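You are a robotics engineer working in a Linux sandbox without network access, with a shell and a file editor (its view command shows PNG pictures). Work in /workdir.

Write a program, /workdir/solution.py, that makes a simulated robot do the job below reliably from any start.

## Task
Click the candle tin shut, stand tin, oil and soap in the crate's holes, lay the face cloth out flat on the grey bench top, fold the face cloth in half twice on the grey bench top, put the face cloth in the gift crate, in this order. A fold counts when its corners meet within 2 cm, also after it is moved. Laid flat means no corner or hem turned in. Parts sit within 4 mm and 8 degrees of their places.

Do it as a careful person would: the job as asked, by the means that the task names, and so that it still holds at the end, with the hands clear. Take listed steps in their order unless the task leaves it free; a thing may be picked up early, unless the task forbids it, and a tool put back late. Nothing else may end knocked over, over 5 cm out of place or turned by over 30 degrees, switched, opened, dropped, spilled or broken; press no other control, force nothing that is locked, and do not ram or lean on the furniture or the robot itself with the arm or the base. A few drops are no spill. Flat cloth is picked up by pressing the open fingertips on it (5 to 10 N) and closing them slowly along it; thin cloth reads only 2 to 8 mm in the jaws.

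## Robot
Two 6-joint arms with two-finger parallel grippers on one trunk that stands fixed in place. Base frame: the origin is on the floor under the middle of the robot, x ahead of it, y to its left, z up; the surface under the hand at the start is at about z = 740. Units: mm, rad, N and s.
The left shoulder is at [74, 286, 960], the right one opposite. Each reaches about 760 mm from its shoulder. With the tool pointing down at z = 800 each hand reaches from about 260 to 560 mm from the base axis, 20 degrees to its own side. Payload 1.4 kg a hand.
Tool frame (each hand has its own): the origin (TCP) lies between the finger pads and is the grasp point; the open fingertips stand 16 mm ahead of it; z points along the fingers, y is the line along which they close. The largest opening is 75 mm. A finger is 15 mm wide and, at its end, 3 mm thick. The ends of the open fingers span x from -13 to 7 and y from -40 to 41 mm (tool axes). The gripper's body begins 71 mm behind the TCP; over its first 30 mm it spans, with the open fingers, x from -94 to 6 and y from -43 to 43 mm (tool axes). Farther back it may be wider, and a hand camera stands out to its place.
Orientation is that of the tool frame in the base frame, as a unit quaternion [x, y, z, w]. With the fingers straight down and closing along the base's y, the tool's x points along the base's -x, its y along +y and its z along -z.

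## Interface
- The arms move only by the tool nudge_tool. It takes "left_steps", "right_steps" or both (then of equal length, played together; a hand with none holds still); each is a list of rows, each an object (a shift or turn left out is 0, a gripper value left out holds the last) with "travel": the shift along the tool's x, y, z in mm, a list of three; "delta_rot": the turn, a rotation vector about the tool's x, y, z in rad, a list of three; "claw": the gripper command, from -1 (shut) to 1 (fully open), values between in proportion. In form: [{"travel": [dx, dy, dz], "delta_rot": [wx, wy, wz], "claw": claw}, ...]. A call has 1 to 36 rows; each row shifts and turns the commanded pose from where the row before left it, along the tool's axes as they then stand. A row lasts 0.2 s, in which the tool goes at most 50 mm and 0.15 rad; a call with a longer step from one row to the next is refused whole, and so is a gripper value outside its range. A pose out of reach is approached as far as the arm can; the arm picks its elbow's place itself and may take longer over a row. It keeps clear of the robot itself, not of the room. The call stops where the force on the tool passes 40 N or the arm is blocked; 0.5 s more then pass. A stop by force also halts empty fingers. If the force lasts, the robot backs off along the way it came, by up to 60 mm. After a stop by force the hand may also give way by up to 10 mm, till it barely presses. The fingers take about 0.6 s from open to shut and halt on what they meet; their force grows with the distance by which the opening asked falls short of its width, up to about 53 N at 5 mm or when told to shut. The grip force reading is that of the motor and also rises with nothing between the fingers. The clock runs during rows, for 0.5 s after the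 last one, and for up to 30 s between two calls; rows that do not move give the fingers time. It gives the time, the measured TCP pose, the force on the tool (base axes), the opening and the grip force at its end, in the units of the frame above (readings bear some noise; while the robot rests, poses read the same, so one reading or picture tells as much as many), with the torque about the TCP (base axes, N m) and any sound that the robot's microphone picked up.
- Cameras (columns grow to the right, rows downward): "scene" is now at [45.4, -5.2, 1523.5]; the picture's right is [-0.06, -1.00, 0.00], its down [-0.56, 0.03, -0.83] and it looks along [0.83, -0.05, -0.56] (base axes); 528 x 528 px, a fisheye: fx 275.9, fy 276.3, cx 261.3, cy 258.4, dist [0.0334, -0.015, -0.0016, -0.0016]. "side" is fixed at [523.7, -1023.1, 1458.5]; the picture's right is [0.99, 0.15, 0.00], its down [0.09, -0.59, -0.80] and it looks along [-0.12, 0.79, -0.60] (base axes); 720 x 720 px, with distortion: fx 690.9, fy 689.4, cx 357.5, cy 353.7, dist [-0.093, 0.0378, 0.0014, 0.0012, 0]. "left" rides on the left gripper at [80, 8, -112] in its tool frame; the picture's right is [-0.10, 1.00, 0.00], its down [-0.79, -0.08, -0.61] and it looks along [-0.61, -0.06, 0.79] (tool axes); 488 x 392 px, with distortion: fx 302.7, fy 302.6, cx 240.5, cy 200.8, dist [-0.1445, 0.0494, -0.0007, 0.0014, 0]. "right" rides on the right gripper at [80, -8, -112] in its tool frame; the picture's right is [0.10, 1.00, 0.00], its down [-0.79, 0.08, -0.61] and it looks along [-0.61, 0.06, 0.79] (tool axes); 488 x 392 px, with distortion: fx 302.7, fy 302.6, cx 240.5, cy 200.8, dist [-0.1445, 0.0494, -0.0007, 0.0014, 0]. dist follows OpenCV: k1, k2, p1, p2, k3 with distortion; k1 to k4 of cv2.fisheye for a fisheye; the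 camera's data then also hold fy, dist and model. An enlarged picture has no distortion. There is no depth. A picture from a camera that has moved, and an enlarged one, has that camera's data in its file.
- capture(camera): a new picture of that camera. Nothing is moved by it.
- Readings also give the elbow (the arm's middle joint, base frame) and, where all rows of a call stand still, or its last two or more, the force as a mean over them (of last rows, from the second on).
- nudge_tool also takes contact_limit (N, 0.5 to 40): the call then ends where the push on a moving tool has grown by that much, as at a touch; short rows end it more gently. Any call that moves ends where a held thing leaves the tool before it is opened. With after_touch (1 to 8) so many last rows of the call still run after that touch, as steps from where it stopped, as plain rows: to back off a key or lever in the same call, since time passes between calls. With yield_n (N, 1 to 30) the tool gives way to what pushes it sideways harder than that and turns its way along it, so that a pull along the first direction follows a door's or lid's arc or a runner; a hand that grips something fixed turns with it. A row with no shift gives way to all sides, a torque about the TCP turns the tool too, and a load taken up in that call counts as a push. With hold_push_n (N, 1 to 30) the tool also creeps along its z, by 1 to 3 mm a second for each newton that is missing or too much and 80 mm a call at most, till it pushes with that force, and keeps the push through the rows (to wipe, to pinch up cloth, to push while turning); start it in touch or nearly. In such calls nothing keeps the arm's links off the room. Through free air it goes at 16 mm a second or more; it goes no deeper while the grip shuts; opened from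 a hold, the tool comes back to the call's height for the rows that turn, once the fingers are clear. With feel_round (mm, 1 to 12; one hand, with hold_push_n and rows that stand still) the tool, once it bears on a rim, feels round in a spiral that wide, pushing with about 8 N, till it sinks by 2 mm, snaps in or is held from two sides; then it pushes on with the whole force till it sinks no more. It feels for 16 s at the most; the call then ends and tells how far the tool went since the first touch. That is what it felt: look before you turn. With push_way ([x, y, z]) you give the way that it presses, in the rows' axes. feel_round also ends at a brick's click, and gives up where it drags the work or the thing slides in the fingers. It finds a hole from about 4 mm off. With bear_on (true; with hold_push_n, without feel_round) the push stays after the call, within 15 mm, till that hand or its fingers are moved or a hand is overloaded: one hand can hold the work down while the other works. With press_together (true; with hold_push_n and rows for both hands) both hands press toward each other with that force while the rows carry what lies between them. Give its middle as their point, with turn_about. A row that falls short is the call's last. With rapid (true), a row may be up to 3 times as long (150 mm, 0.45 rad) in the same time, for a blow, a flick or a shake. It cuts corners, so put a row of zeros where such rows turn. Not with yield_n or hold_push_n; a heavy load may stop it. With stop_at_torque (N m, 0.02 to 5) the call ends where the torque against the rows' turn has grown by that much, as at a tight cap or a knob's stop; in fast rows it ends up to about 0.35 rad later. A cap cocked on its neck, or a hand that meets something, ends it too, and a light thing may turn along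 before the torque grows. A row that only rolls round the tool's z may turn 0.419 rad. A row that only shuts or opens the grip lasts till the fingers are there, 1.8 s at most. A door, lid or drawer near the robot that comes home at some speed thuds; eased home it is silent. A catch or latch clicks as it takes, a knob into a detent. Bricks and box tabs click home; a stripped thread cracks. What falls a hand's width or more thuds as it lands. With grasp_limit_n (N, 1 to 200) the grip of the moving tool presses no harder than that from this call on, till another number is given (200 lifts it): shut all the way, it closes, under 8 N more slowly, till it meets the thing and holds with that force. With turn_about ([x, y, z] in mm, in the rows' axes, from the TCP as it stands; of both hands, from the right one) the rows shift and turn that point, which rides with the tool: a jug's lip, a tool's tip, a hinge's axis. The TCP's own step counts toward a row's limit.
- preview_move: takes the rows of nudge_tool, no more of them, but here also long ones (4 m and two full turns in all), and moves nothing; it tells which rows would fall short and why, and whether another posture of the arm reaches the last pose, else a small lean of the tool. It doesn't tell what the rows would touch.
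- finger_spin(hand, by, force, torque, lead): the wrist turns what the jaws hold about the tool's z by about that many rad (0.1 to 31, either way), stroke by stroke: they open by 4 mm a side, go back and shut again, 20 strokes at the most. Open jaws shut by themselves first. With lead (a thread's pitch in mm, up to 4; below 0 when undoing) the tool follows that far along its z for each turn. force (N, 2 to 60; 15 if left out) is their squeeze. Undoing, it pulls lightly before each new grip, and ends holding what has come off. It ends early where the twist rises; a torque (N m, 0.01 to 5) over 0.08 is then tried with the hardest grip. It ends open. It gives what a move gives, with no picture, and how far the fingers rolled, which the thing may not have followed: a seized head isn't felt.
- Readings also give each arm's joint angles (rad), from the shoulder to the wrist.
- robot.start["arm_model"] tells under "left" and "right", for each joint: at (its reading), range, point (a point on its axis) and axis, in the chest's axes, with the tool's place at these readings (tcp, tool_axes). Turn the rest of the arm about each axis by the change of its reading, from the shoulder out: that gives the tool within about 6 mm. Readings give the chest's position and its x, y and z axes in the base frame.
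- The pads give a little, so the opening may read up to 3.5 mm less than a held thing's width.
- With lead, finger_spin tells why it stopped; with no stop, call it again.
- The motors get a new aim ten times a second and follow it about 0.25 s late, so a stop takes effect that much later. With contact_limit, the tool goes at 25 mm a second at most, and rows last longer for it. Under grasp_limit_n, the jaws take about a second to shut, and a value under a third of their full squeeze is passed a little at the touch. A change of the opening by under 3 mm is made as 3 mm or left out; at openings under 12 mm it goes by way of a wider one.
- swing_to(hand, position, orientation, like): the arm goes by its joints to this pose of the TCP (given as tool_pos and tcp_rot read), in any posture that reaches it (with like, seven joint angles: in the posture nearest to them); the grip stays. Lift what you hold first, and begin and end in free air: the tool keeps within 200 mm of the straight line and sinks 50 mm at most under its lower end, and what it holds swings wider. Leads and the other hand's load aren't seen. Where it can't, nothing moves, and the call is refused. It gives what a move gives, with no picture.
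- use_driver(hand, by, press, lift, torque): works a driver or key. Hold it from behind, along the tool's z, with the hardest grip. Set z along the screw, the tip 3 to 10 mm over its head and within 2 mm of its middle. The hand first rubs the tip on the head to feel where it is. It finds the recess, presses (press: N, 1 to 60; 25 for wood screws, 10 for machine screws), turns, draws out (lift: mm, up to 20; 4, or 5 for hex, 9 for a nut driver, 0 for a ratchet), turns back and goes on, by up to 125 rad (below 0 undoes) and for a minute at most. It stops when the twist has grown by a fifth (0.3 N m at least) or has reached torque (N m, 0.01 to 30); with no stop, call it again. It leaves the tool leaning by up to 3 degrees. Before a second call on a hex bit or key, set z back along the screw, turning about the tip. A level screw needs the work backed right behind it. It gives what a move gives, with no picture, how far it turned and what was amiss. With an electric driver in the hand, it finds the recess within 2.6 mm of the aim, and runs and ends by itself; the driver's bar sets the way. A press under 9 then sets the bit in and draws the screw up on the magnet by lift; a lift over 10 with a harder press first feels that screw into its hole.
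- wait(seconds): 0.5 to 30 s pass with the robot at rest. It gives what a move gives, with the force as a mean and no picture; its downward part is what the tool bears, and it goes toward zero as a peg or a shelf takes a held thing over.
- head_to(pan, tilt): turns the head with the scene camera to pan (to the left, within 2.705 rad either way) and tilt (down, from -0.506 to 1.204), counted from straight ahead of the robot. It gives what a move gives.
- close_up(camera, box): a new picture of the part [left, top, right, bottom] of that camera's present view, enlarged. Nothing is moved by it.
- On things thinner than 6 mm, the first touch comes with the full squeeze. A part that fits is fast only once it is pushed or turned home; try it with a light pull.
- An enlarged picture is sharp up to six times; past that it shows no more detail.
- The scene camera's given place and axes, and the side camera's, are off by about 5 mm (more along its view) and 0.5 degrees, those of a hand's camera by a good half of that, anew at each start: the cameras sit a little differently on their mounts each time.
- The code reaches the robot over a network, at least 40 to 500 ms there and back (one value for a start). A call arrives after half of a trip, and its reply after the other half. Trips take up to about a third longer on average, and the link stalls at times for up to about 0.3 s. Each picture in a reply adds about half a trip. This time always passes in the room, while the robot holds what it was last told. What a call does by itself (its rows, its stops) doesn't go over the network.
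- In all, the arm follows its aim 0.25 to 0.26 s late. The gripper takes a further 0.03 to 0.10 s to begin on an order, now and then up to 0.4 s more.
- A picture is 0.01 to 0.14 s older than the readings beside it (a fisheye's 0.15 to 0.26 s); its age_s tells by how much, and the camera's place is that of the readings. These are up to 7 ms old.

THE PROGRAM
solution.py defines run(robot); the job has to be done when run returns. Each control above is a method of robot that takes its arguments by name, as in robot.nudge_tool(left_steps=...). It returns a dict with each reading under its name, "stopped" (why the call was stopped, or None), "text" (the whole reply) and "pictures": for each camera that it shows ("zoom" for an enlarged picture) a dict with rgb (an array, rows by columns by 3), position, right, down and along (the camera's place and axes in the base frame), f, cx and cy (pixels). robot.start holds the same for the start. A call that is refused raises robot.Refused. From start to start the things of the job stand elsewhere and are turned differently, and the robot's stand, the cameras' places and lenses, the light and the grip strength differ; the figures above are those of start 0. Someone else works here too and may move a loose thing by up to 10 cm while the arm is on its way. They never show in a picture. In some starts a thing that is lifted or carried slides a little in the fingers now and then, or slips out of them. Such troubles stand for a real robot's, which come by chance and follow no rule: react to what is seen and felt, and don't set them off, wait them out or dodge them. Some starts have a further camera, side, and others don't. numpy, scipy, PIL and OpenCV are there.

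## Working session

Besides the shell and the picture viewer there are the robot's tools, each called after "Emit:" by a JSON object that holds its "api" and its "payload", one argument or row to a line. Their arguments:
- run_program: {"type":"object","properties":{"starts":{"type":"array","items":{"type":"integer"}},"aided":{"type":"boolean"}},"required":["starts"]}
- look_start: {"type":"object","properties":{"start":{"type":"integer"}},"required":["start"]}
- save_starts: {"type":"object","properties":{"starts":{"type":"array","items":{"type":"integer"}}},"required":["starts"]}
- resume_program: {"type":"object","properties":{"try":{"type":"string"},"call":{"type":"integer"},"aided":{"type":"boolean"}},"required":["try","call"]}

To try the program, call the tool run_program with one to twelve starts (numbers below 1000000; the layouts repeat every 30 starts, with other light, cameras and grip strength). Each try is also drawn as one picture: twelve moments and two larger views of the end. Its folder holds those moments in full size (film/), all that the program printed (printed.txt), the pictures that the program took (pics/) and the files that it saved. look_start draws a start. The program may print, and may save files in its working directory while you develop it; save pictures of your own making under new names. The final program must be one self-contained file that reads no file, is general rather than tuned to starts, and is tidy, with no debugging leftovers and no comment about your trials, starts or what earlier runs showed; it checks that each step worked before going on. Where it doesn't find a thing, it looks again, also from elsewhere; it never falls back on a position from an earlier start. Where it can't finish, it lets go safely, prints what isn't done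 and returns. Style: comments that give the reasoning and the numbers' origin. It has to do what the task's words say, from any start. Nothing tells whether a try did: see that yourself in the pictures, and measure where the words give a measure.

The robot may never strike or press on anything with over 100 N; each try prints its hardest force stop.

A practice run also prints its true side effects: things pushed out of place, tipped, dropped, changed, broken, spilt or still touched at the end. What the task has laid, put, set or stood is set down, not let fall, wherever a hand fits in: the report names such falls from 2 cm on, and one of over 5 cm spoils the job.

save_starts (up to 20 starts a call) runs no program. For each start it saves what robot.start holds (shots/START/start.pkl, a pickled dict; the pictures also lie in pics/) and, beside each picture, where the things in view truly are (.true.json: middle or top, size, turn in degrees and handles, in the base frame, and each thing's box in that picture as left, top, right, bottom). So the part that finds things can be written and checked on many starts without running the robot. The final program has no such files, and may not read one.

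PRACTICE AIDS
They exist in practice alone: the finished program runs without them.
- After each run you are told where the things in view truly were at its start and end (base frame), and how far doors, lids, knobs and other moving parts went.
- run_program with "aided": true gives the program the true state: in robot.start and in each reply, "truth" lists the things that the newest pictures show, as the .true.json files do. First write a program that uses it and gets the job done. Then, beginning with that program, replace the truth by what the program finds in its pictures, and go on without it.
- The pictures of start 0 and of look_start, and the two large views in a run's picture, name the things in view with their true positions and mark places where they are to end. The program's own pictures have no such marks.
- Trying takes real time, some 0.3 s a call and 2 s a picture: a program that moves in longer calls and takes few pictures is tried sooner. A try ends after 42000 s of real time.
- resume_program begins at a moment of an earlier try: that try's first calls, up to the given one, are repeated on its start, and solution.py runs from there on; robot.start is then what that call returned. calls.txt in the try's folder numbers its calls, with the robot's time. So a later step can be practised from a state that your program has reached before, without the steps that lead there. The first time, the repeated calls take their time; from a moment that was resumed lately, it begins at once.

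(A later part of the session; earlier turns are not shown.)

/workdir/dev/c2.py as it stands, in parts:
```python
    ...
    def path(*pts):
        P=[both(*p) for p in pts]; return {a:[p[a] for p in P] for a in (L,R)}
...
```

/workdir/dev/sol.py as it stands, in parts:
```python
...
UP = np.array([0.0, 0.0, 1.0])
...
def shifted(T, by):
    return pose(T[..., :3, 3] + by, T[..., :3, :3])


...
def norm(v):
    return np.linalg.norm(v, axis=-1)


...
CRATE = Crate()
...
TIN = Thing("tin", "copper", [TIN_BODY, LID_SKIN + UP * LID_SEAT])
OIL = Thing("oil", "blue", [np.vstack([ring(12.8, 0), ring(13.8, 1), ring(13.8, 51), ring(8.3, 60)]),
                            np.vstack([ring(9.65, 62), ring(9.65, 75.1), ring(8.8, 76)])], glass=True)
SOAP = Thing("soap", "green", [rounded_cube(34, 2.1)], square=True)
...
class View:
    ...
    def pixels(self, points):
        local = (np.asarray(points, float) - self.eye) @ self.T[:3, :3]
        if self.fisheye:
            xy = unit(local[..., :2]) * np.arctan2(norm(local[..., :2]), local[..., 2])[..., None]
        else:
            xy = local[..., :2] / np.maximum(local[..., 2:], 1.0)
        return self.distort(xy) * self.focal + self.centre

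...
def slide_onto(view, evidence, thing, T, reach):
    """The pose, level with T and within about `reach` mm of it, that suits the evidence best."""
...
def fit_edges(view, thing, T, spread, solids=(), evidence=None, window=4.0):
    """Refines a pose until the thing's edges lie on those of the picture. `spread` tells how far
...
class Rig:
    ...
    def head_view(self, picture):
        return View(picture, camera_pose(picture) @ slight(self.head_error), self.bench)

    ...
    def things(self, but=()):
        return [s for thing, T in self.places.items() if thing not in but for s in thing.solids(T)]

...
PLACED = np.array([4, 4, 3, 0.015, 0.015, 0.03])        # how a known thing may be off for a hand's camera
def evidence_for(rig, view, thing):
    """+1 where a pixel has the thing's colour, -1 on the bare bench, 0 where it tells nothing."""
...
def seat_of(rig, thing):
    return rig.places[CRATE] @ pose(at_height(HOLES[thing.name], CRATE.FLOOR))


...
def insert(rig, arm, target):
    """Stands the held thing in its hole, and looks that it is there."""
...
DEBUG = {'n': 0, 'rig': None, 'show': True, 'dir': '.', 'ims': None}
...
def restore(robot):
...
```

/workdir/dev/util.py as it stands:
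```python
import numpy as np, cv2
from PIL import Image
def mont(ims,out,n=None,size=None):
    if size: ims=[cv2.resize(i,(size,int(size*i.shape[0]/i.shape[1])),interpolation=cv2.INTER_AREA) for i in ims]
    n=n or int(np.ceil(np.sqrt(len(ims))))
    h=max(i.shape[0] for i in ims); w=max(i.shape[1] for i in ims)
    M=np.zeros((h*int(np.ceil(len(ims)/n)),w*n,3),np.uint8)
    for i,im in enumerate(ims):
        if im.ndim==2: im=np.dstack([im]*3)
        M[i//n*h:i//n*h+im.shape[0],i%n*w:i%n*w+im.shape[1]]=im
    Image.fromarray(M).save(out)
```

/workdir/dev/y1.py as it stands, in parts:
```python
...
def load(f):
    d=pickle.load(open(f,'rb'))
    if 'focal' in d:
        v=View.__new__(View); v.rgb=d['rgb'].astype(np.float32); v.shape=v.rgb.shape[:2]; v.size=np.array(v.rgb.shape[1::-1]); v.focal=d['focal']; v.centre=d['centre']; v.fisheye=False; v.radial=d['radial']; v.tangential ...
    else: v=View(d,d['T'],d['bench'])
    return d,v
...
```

```bash
cd /workdir && grep -n "seated" runs/035_start*/log.txt | cut -c1-120 | awk '{print $1,$4,$5,$6,$7,$8,$9}' | sed 's/runs.035_//' | column -c 200; grep -n "seated tin" -B3 -A8 runs/035_start42/log.txt | cut -c1-200 | head -30; ls runs/035_start42/dbg | head -50 | column -c 200; sed -n '/^def slide_onto/,/^def fit_edges/p' src/20_camera.py
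```

```text
60- 139.7 seat crate 0.92 shift [-5.2  2.4 -4.9] [0.4 0.9]
61- 139.7   aim [ -6.9  -1.7 -10.8] -0.27
62- 147.1 entered tin 4 [ 1.4  4.7 -7.7] [ 0.  -1.6  3.6] 0.75 [3.2 0.9 3.5]
63: 150.3 seated tin 0.26 [2.7 0.2 3. ] 0.79
64- 150.3 trouble the tin is not seen standing in its hole
65- 156.6 crate [ 625.  -104.5  740. ] [-156.3    0. ] 0.90 moved [-1.5 -0.7]
66- 156.6 locate oil [ 334.4 -215.7  740. ] [-0.2  0. ] score 0.72 share 0.57
67- 156.6 locate oil [ 324.9 -202.3  753.8] [135.  90. 180.] score 0.40
68- 156.6 locate tin [254.4  90.9 740. ] [0. 0.] score 0.10
69- 156.6 locate tin [260.3  53.7 767.7] [-90.  90. 180.] score 0.15
70- 156.6 locate tin [255.3 540.7 740. ] [0. 0.] score 0.06
71- 156.6 locate tin [258.2 514.6 767.7] [-90.  90. 180.] score 0.14
def slide_onto(view, evidence, thing, T, reach):
    """The pose, level with T and within about `reach` mm of it, that suits the evidence best."""
    score = 0.0
    for share in (1.0, 0.25):       # twice, since the silhouette changes with the place
        middle = apply(T, thing.middle)
        shift, score = slide(view, evidence, thing.bodies(T), min(share * reach * view.scale(middle), 150))
        T = shifted(T, view.on_level(view.pixels(middle) + shift, middle[2]) - middle)
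    return T, score


def edges_of(view, thing, T):
    """Points on a thing's edges in its own frame, their directions, and which are on its outline.
    The outline runs so that the thing lies to its right in the picture."""
    spacing = max(1.2, 5 / view.scale(T[:3, 3]), thing.radius / 25)
    hulls = []
    for hull in thing.hulls:
        pixels = view.pixels(apply(T, hull)) if not view.fisheye else apply(inv(view.T) @ T, hull)
        if view.fisheye:
            pixels = 300 * pixels[:, :2] / pixels[:, 2:]
        hulls.append(hull[cv2.convexHull(pixels.astype(np.float32), returnPoints=False)[:, 0]])
    outlines = [cv2.convexHull(view.pixels(apply(T, hull)).astype(np.float32)) for hull in hulls]
    pieces = []
    for k, corners in enumerate(hulls + list(thing.lines)):
        points, ways = along_loop(corners, spacing)
        keep = np.ones(len(points), bool)
        if k < len(hulls):
            for other in outlines[:k] + outlines[k + 1:]:
                keep &= [cv2.pointPolygonTest(other, tuple(map(float, p)), False) < 0
                         for p in view.pixels(apply(T, points))]
        pieces.append((points[keep], ways[keep], np.full(keep.sum(), k < len(hulls))))
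    return [np.concatenate(column) for column in zip(*pieces)]


def visible_edges(view, thing, T, solids):
    """The edge points that show, in the thing's frame and in the picture, with their normals
    there, and which are on the outline."""
    points, ways, outer = edges_of(view, thing, T)
    keep = ~view.hidden(apply(T, points), list(solids) + (thing.solids(T) if thing is CRATE else []))
    pixels = view.pixels(apply(T, points[keep]))
    normals = unit(view.pixels(apply(T, points[keep] + 0.1 * ways[keep])) - pixels)[:, ::-1] * (1, -1)
    return points[keep], pixels, normals, outer[keep]


def snap_edges(view, thing, T, solids, reach):
    """The pose, level with T and within about `reach` mm of it, with the most of its edges on the
    picture's. A fit alone would take one edge of a thin wall for the other."""
    points, pixels, normals, _ = visible_edges(view, thing, T, solids)
    if len(points) < 10:
        return T
    middle, light = apply(T, points.mean(0)), cv2.GaussianBlur(np.log(view.rgb.mean(2) + 8), (0, 0), 1.2)
    steps = np.linspace(-reach, reach, 41) * view.scale(middle)
    shifts = np.stack(np.meshgrid(steps, steps), -1).reshape(-1, 1, 2)
    slopes = abs((view.sample(np.dstack(np.gradient(light)[::-1]), pixels + shifts) * normals).sum(-1))
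    best = shifts[np.argmax((slopes / (slopes + 0.03)).mean(1)), 0]
    return shifted(T, view.on_level(view.pixels(middle) + best, middle[2]) - middle)


def edge_offsets(view, evidence, pixels, normals, outer, window):
    """How far along each normal the nearest strong edge lies, and how clear it is: where the
    evidence drops, or, without it, where the picture changes. On an outline the change of colour
    counts for more than that of lightness, which shadows and the bench's edge have too."""
    image = view.rgb if evidence is None else 60 * evidence
    steps = np.arange(-3 * window - 2, 3 * window + 2.1, 0.5)
    sideways = normals[:, ::-1] * (1, -1)
    profiles = np.mean([view.sample(image, (pixels + s * sideways)[:, None] + steps[:, None] * normals[:, None])
                        for s in (-1.5, -0.5, 0.5, 1.5)], 0)
    slope = gaussian_filter1d(profiles, 1.5, axis=1, order=1)
    if evidence is None:
        strength = norm(slope - 0.75 * outer[:, None, None] * slope.mean(-1, keepdims=True)) / np.sqrt(3)
    else:
        strength = np.maximum(-slope, 0)
    weights = strength ** 3 * np.exp(-0.5 * (steps / window) ** 2) + 1e-9
    total = weights.sum(1)
    return weights @ steps / total, total / (total + 30)        # half weight at about 2 levels a step


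# A pose, the share of the visible edge points that agree with it, and its covariance.
Fit = namedtuple("Fit", "T share covariance")


def fit_edges(view, thing, T, spread, solids=(), evidence=None, window=4.0):bash: column: command not found
bash: column: command not found
```

```bash
cd /workdir && ls runs/035_start42/dbg | head -60 | tr '\n' ' '; cat dev/dm.py; sed -n '/^def fit_edges/,$p' src/20_camera.py; sed -n '/^def slide(/,/^def slide_onto/p' src/20_camera.py; sed -n 66,90p runs/035_start42/log.txt | cut -c1-160
```

```text
001_bench.jpg 002_crate.jpg 003_crate.jpg 004_crate.jpg 005_crate.jpg 006_crate.jpg 007_crate.jpg 008_crate.jpg 009_crate.jpg 010_crate.jpg 011_crate.jpg 012_crate.jpg 013_crate.jpg 014_crate.jpg 015_bench.jpg 016_crate.jpg 017_oil.jpg 018_soap.jpg 019_open_tin.jpg 020_lid.jpg 021_lid.jpg 022_lid.jpg 023_lid.jpg 024_lid.jpg 025_lid.jpg 026_lid.jpg 027_lid.jpg 028_lid.jpg 029_open_tin.jpg 030_crate.jpg 031_oil.jpg 032_tin.jpg 033_tin.jpg 034_tin.jpg 035_tin.jpg 036_tin.jpg 037_tin.jpg 038_tin.jpg 039_crate.jpg 040_oil.jpg 041_tin.jpg 042_tin.jpg 043_tin.jpg 044_tin.jpg 045_tin.jpg 046_tin.jpg 047_tin.jpg 048_crate.jpg 049_crate.jpg 050_tin.jpg 051_tin.jpg 052_crate.jpg 053_oil.jpg 054_cloth.jpg 054_cloth.pkl 055_crate.jpg 056_oil.jpg 057_cloth.jpg 057_cloth.pkl 058_crate.jpg # montage of debug pictures: dm.py run_dir [pattern] [first:last] [cols] [size]
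import sys,glob; sys.path.insert(0,'/workdir/dev')
from util import *
a=sys.argv[1:]; pat=a[1] if len(a)>1 else ''
F=[f for d in a[0].split(',') for f in sorted(glob.glob(f'/workdir/runs/{d}/dbg/*.jpg')) if any(p in f.split('/')[-1] for p in pat.split(','))]
if len(a)>2: F=eval('F[%s]'%a[2]) if ':' in a[2] else [F[int(i)] for i in a[2].split(',')]
n=int(a[3]) if len(a)>3 else 4; size=int(a[4]) if len(a)>4 else 1560//n
print([f.split('/')[-1][:-4] for f in F])
mont([cv2.imread(f)[...,::-1] for f in F],'/workdir/dev/m1.png',n,size)
def fit_edges(view, thing, T, spread, solids=(), evidence=None, window=4.0):
    """Refines a pose until the thing's edges lie on those of the picture. `spread` tells how far
    it may shift along (mm) and turn about (rad) its own axes. The wide first rounds follow the
    outline in `evidence`. Glass mirrors the bench at its foot and along its sides, so there only
    the upper part's colour counts, and the outline may seem 0.3 mm wider or narrower."""
    spread = np.maximum(np.r_[spread, 0.3 if thing.glass else 0], 1e-5)
    centre = pose(thing.middle)

    def moved(x):
        return T @ centre @ pose(x[..., :3], rotmat(x[..., 3:6])) @ inv(centre)

    x = np.zeros(7)
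    windows = [w for w in (20, 13, 8, 5, 4, 3, 2.5, 2, 1.5, 1.5, 1.2, 1, 1, 1) if w <= window]
    for w in windows:
        now, rough = moved(x), evidence is not None and w > 2.5
        points, _, _, outer = edges = visible_edges(view, thing, now, solids)
        keep = outer & (points[:, 2] > 40 * thing.glass - 1) | (not rough)
        points, pixels, normals, outer = [column[keep] for column in edges]
        if len(points) < 10:
            return Fit(now, 0.0, np.diag(spread[:6] ** 2))
        offsets, clear = edge_offsets(view, evidence if rough else None, pixels, normals, outer, w)
        nudged = view.pixels(apply(moved(x + np.diag(spread) * 1e-3), points))
        J = ((nudged - pixels) * normals).sum(-1).T * 1e3
        J[:, 6] = spread[6] * view.scale(now[:3, 3]) * outer
        offsets -= J[:, 6] * x[6] / spread[6]
        step = np.zeros(7)
        for _ in range(5):
            # Neighbouring points err alike, so each counts as if it were off by the window's width.
            weights = clear / (1 + ((offsets - J @ step) / (0.5 * w)) ** 2) / w ** 2 / (1 + 5 * thing.glass)
            doubt = inv((J.T * weights) @ J + np.eye(7))
            step = doubt @ ((J.T * weights) @ offsets - x / spread)
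        x += step * spread
        share = np.mean(clear * (abs(offsets - J @ step) < 0.7))
    show(view, apply(moved(x), points), thing.name, share)  #D
    return Fit(moved(x), share, (doubt * spread * spread[:, None])[:6, :6])


def plan_view(view, image, centre, half, cell, z=TABLE):
    """An image as seen from straight above: rows run along x, columns along y."""
    steps = np.arange(-half, half + cell / 2, cell)
    grid = at_height(np.stack(np.meshgrid(steps, steps, indexing="ij"), -1) + centre[:2], z)
    pixels = view.pixels(grid)
    values = view.sample(image, pixels)
    return (values.T * view.within(pixels, 0).T).T, grid


def best_rectangle(scores, grid, half):
    """The pose of the rectangle with these half sizes that holds the most of a plan view's scores."""
    cell, middle = norm(grid[0, 1] - grid[0, 0]), (len(grid) - 1) / 2
    size = tuple(int(2 * h / cell) // 2 * 2 + 1 for h in half[::-1])
    tries = []
    for yaw in np.radians(np.arange(-90, 90, 2.0)):
        R = turn(2, yaw)[:2, :2]
        back = np.c_[R.T, middle - R.T @ (middle, middle)]
        turned = cv2.warpAffine(scores.astype(np.float32), back, scores.shape,
                                flags=cv2.WARP_INVERSE_MAP | cv2.INTER_LINEAR)
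        _, score, _, at = cv2.minMaxLoc(cv2.blur(turned, size, borderType=cv2.BORDER_CONSTANT))
        tries.append((score, yaw, grid.mean((0, 1))[:2] + R @ (np.array(at[::-1]) - middle) * cell))
    score, yaw, xy = max(tries, key=lambda t: t[0])
    return standing(xy, yaw), score
def slide(view, evidence, bodies, reach):
    """Slides the silhouette of `bodies` by up to `reach` pixels to where the evidence (+1 for the
    thing's colour, -1 for bare bench) fills it and ends round it. Gives the shift and the score."""
    outlines = [np.clip(view.pixels(corners), -400, 900) for corners in bodies]
    low, high = np.vstack(outlines).min(0), np.vstack(outlines).max(0)
    rim, reach = max(2, int(0.1 * (high - low).min())), int(reach) + 1
    low, high = low.astype(int) - rim - 1, high.astype(int) + rim + 2
    inside = painted([o - low for o in outlines], tuple((high - low)[::-1]))
    window, shown = [cv2.warpAffine(image.astype(np.float32), np.c_[np.eye(2), reach - low], tuple(high - low + 2 * reach))
                     for image in (evidence, ~view.veiled)]
    area = max((inside * shown[reach:-reach, reach:-reach]).sum(), 0.3 * inside.sum(), 1)
    template = np.float32((1.5 * inside - 0.5 * grown(inside, rim)) / area)
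    _, score, _, at = cv2.minMaxLoc(cv2.matchTemplate(window, template, cv2.TM_CCORR))
    return np.array(at, float) - reach, score


def slide_onto(view, evidence, thing, T, reach):
 156.6 locate oil [ 334.4 -215.7  740. ] [-0.2  0. ] score 0.72 share 0.57
 156.6 locate oil [ 324.9 -202.3  753.8] [135.  90. 180.] score 0.40
 156.6 locate tin [254.4  90.9 740. ] [0. 0.] score 0.10
 156.6 locate tin [260.3  53.7 767.7] [-90.  90. 180.] score 0.15
 156.6 locate tin [255.3 540.7 740. ] [0. 0.] score 0.06
 156.6 locate tin [258.2 514.6 767.7] [-90.  90. 180.] score 0.14
 156.6 locate tin [252.2 366.3 740. ] [0. 0.] score 0.07
 156.6 locate tin [255.9 334.2 767.7] [-90.  90. 180.] score 0.14
 156.6 locate tin [ 543.6 -215.   740. ] [0. 0.] score 0.06
 156.6 locate tin [ 573.8 -212.7  767.7] [ 22.5  90.  180. ] score 0.13
 166.5 locate tin [247.3  97.3 740. ] [0. 0.] score 0.06
 166.5 locate tin [255.2  64.5 767.7] [-90.  90. 180.] score 0.10
 175.5 locate tin [270.6 321.7 740. ] [0. 0.] score 0.15
 175.5 locate tin [267.  289.2 767.7] [-90.  90. 180.] score 0.22
 175.5 locate tin [ 579.  -277.7  740. ] [0. 0.] score 0.21
 175.5 locate tin [ 596.6 -249.8  767.7] [ 22.5  90.  180. ] score 0.23
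 181.7 CLOTH area 0.28 sides [237.  94. 191. 107.] true 0.27 [ 93. 158. 223.  11.] 814.00
 181.7 carry [('left', [180.0, 0.0])] [483.7  89.8 740. ] [51.3  0. ] -> [414.   26.4 740. ] [80.2  0. ] 0.55 rows 67
 196.2 pinch 0 36.00 left [486.3  91.8 757.9] [-129.2   -1.6    0. ] off [2.9 2.3 1.9] w 4.20 [-2.3  1.1  8.1]
 220.5 crate [ 625.2 -104.4  740. ] [-156.3    0. ] 0.91 moved [0.2 0.1]
 220.5 locate oil [ 334.4 -215.7  740. ] [-0.2  0. ] score 0.71 share 0.55
 220.5 locate oil [ 324.7 -202.3  753.8] [135.  90. 180.] score 0.40
 220.5 locate tin [254.7  92.4 740. ] [0. 0.] score 0.10
 220.5 locate tin [260.2  50.5 767.7] [-90.  90. 180.] score 0.15
 220.5 locate tin [255.3 540.7 740. ] [0. 0.] score 0.06
```

```bash
cd /workdir && python3 dev/dm.py 035_start42 "" 47,48,49,50,51,54 6 300
```

```text
['048_crate', '049_crate', '050_tin', '051_tin', '052_crate', '055_crate']
```

View /workdir/dev/m1.png

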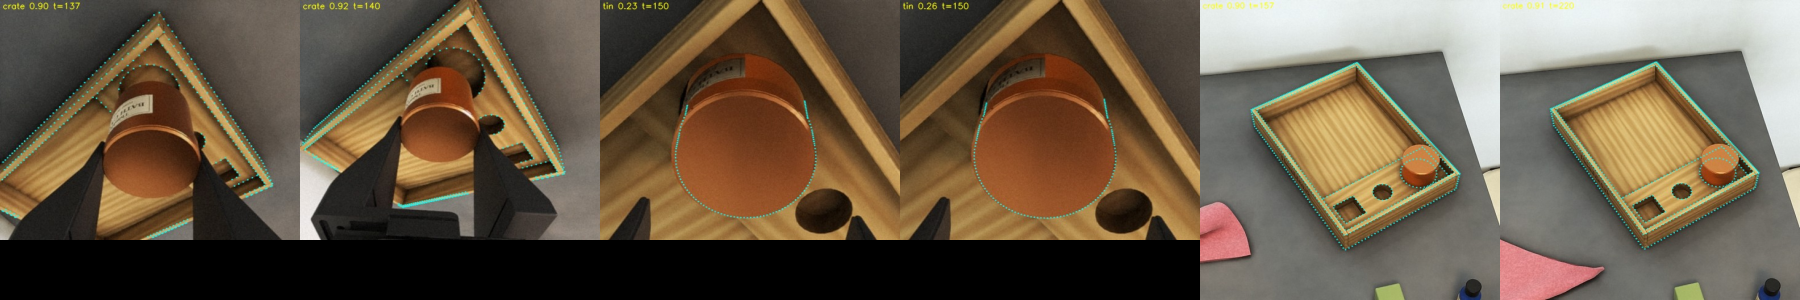

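```bash
cd /workdir && cat > /tmp/a.py <<'EOF'
import sys,pickle,glob,json,re; sys.path.insert(0,'/workdir/dev')
import sol
from sol import *
DEBUG['show']=False
class R: start={}
for r in sorted(glob.glob('/workdir/runs/035_start*')):
    for tag in ('cal','filled'):
        try: sol.STATE=pickle.load(open(r+'/state_%s.pkl'%tag,'rb'))
        except: continue
        rig=restore(R); DEBUG['rig']=None; c=rig.places[CRATE]
        Z=[]
        for f in sorted(glob.glob(r+'/pics/*_zoom.json')):
            j=json.load(open(f))
            if j['position'][2]<1400: continue
            j['rgb']=cv2.imread(f[:-4]+'png')[...,::-1]; v=rig.head_view(j)
            if norm(v.pixels(c[:3,3])-np.array(j['rgb'].shape[1::-1])/2)<14: Z.append((int(f.split('/')[-1][:3]),v))
        if not Z: continue
        v=Z[0][1] if tag=='cal' else Z[-1][1]; rig.places={CRATE:c}; out=[]
        for th in (TIN,OIL,SOAP):
            s=seat_of(rig,th); ev=evidence_for(rig,v,th); T,sc=slide_onto(v,ev,th,s,6)
            fit=fit_edges(v,th,s,PLACED/2,rig.things(),None,3)
            up=shifted(s,17*UP); f2=fit_edges(v,th,up,PLACED/2,rig.things(),None,3)
            out.append('%s sc %.2f sh %.2f d %.1f up %.2f'%(th.name,sc,fit.share,norm((fit.T-s)[:3,3]),f2.share))
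        print(r[-2:],tag[:3],' | '.join(out))
EOF
python3 /tmp/a.py
```

```text
38 fil tin sc 0.09 sh 0.69 d 1.4 up 0.45 | oil sc 0.53 sh 0.76 d 0.5 up 0.40 | soap sc 0.65 sh 0.82 d 1.3 up 0.45
42 cal tin sc 0.02 sh 0.17 d 2.2 up 0.30 | oil sc 0.00 sh 0.10 d 0.0 up 0.24 | soap sc 0.00 sh 0.13 d 0.5 up 0.36
57 fil tin sc 0.16 sh 0.85 d 0.8 up 0.40 | oil sc 0.65 sh 0.83 d 0.7 up 0.56 | soap sc 0.60 sh 0.77 d 0.5 up 0.43
```

```bash
cd /workdir && sed -i "s|if norm(v.pixels(c\[:3,3\])-np.array(j\['rgb'\].shape\[1::-1\])/2)<14: Z|if v.within(v.pixels(apply(c,CRATE.lines[0])),5).all(): Z|; s|v=Z\[0\]\[1\] if tag=='cal' else Z\[-1\]\[1\]; rig.places={CRATE:c}; out=\[\]|v=next((v for _,v in (Z if tag=='cal' else Z[::-1]) for ft in [fit_edges(v,CRATE,c,LEVEL,[],None,2)] if ft.share>.6 and norm((ft.T-c)[:3,3])<3),None)\n        if v is None: continue\n        rig.places={CRATE:c}; out=[]|" /tmp/a.py && python3 /tmp/a.py
```

```text
31 cal tin sc 0.05 sh 0.36 d 1.7 up 0.33 | oil sc 0.02 sh 0.16 d 0.3 up 0.28 | soap sc 0.00 sh 0.17 d 1.1 up 0.28
31 fil tin sc 0.16 sh 0.82 d 1.3 up 0.42 | oil sc 0.65 sh 0.79 d 0.6 up 0.53 | soap sc 0.68 sh 0.74 d 0.8 up 0.45
38 cal tin sc 0.00 sh 0.17 d 0.5 up 0.27 | oil sc 0.00 sh 0.11 d 0.1 up 0.28 | soap sc 0.00 sh 0.22 d 0.2 up 0.40
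38 fil tin sc 0.09 sh 0.69 d 1.4 up 0.45 | oil sc 0.53 sh 0.76 d 0.5 up 0.40 | soap sc 0.65 sh 0.82 d 1.3 up 0.45
39 cal tin sc 0.02 sh 0.24 d 0.8 up 0.27 | oil sc 0.02 sh 0.18 d 0.2 up 0.31 | soap sc 0.00 sh 0.49 d 2.9 up 0.55
39 fil tin sc 0.15 sh 0.78 d 1.6 up 0.45 | oil sc 0.66 sh 0.81 d 0.3 up 0.48 | soap sc 0.62 sh 0.86 d 0.8 up 0.50
41 cal tin sc 0.02 sh 0.24 d 0.4 up 0.32 | oil sc 0.01 sh 0.19 d 0.3 up 0.31 | soap sc 0.00 sh 0.56 d 1.8 up 0.61
41 fil tin sc 0.11 sh 0.90 d 1.7 up 0.61 | oil sc 0.64 sh 0.88 d 0.4 up 0.50 | soap sc 0.70 sh 0.94 d 0.8 up 0.52
42 cal tin sc 0.02 sh 0.12 d 2.7 up 0.31 | oil sc 0.00 sh 0.12 d 0.0 up 0.23 | soap sc 0.00 sh 0.12 d 0.8 up 0.34
45 cal tin sc 0.06 sh 0.29 d 0.7 up 0.36 | oil sc 0.02 sh 0.25 d 0.5 up 0.29 | soap sc 0.00 sh 0.06 d 0.2 up 0.37
45 fil tin sc 0.24 sh 0.83 d 1.3 up 0.45 | oil sc 0.66 sh 0.66 d 1.0 up 0.55 | soap sc 0.68 sh 0.76 d 1.4 up 0.45
46 cal tin sc 0.02 sh 0.15 d 3.0 up 0.30 | oil sc 0.01 sh 0.15 d 0.0 up 0.27 | soap sc 0.00 sh 0.33 d 0.8 up 0.37
46 fil tin sc 0.05 sh 0.69 d 1.7 up 0.44 | oil sc 0.64 sh 0.66 d 0.7 up 0.41 | soap sc 0.68 sh 0.82 d 0.6 up 0.44
48 cal tin sc 0.02 sh 0.21 d 1.2 up 0.37 | oil sc 0.00 sh 0.13 d 0.0 up 0.23 | soap sc 0.00 sh 0.32 d 2.9 up 0.37
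48 fil tin sc 0.12 sh 0.87 d 0.8 up 0.54 | oil sc 0.50 sh 0.82 d 0.5 up 0.45 | soap sc 0.70 sh 0.85 d 0.4 up 0.43
49 cal tin sc 0.04 sh 0.31 d 1.0 up 0.37 | oil sc 0.00 sh 0.20 d 0.1 up 0.29 | soap sc 0.00 sh 0.37 d 1.7 up 0.40
49 fil tin sc 0.15 sh 0.87 d 1.2 up 0.45 | oil sc 0.62 sh 0.75 d 0.9 up 0.50 | soap sc 0.69 sh 0.82 d 0.8 up 0.46
53 cal tin sc 0.00 sh 0.14 d 0.5 up 0.17 | oil sc 0.00 sh 0.12 d 0.1 up 0.25 | soap sc 0.00 sh 0.21 d 0.2 up 0.49
53 fil tin sc 0.11 sh 0.69 d 0.8 up 0.39 | oil sc 0.59 sh 0.64 d 0.9 up 0.45 | soap sc 0.64 sh 0.75 d 1.3 up 0.54
57 cal tin sc 0.02 sh 0.19 d 0.9 up 0.35 | oil sc 0.00 sh 0.19 d 0.1 up 0.27 | soap sc 0.00 sh 0.16 d 0.6 up 0.29
57 fil tin sc 0.16 sh 0.85 d 0.8 up 0.40 | oil sc 0.65 sh 0.83 d 0.7 up 0.56 | soap sc 0.60 sh 0.77 d 0.5 up 0.43
65 cal tin sc 0.02 sh 0.22 d 0.6 up 0.32 | oil sc 0.00 sh 0.13 d 0.2 up 0.23 | soap sc 0.00 sh 0.30 d 3.1 up 0.45
65 fil tin sc 0.02 sh 0.22 d 0.6 up 0.34 | oil sc 0.00 sh 0.09 d 0.1 up 0.31 | soap sc 0.00 sh 0.31 d 3.1 up 0.49
```

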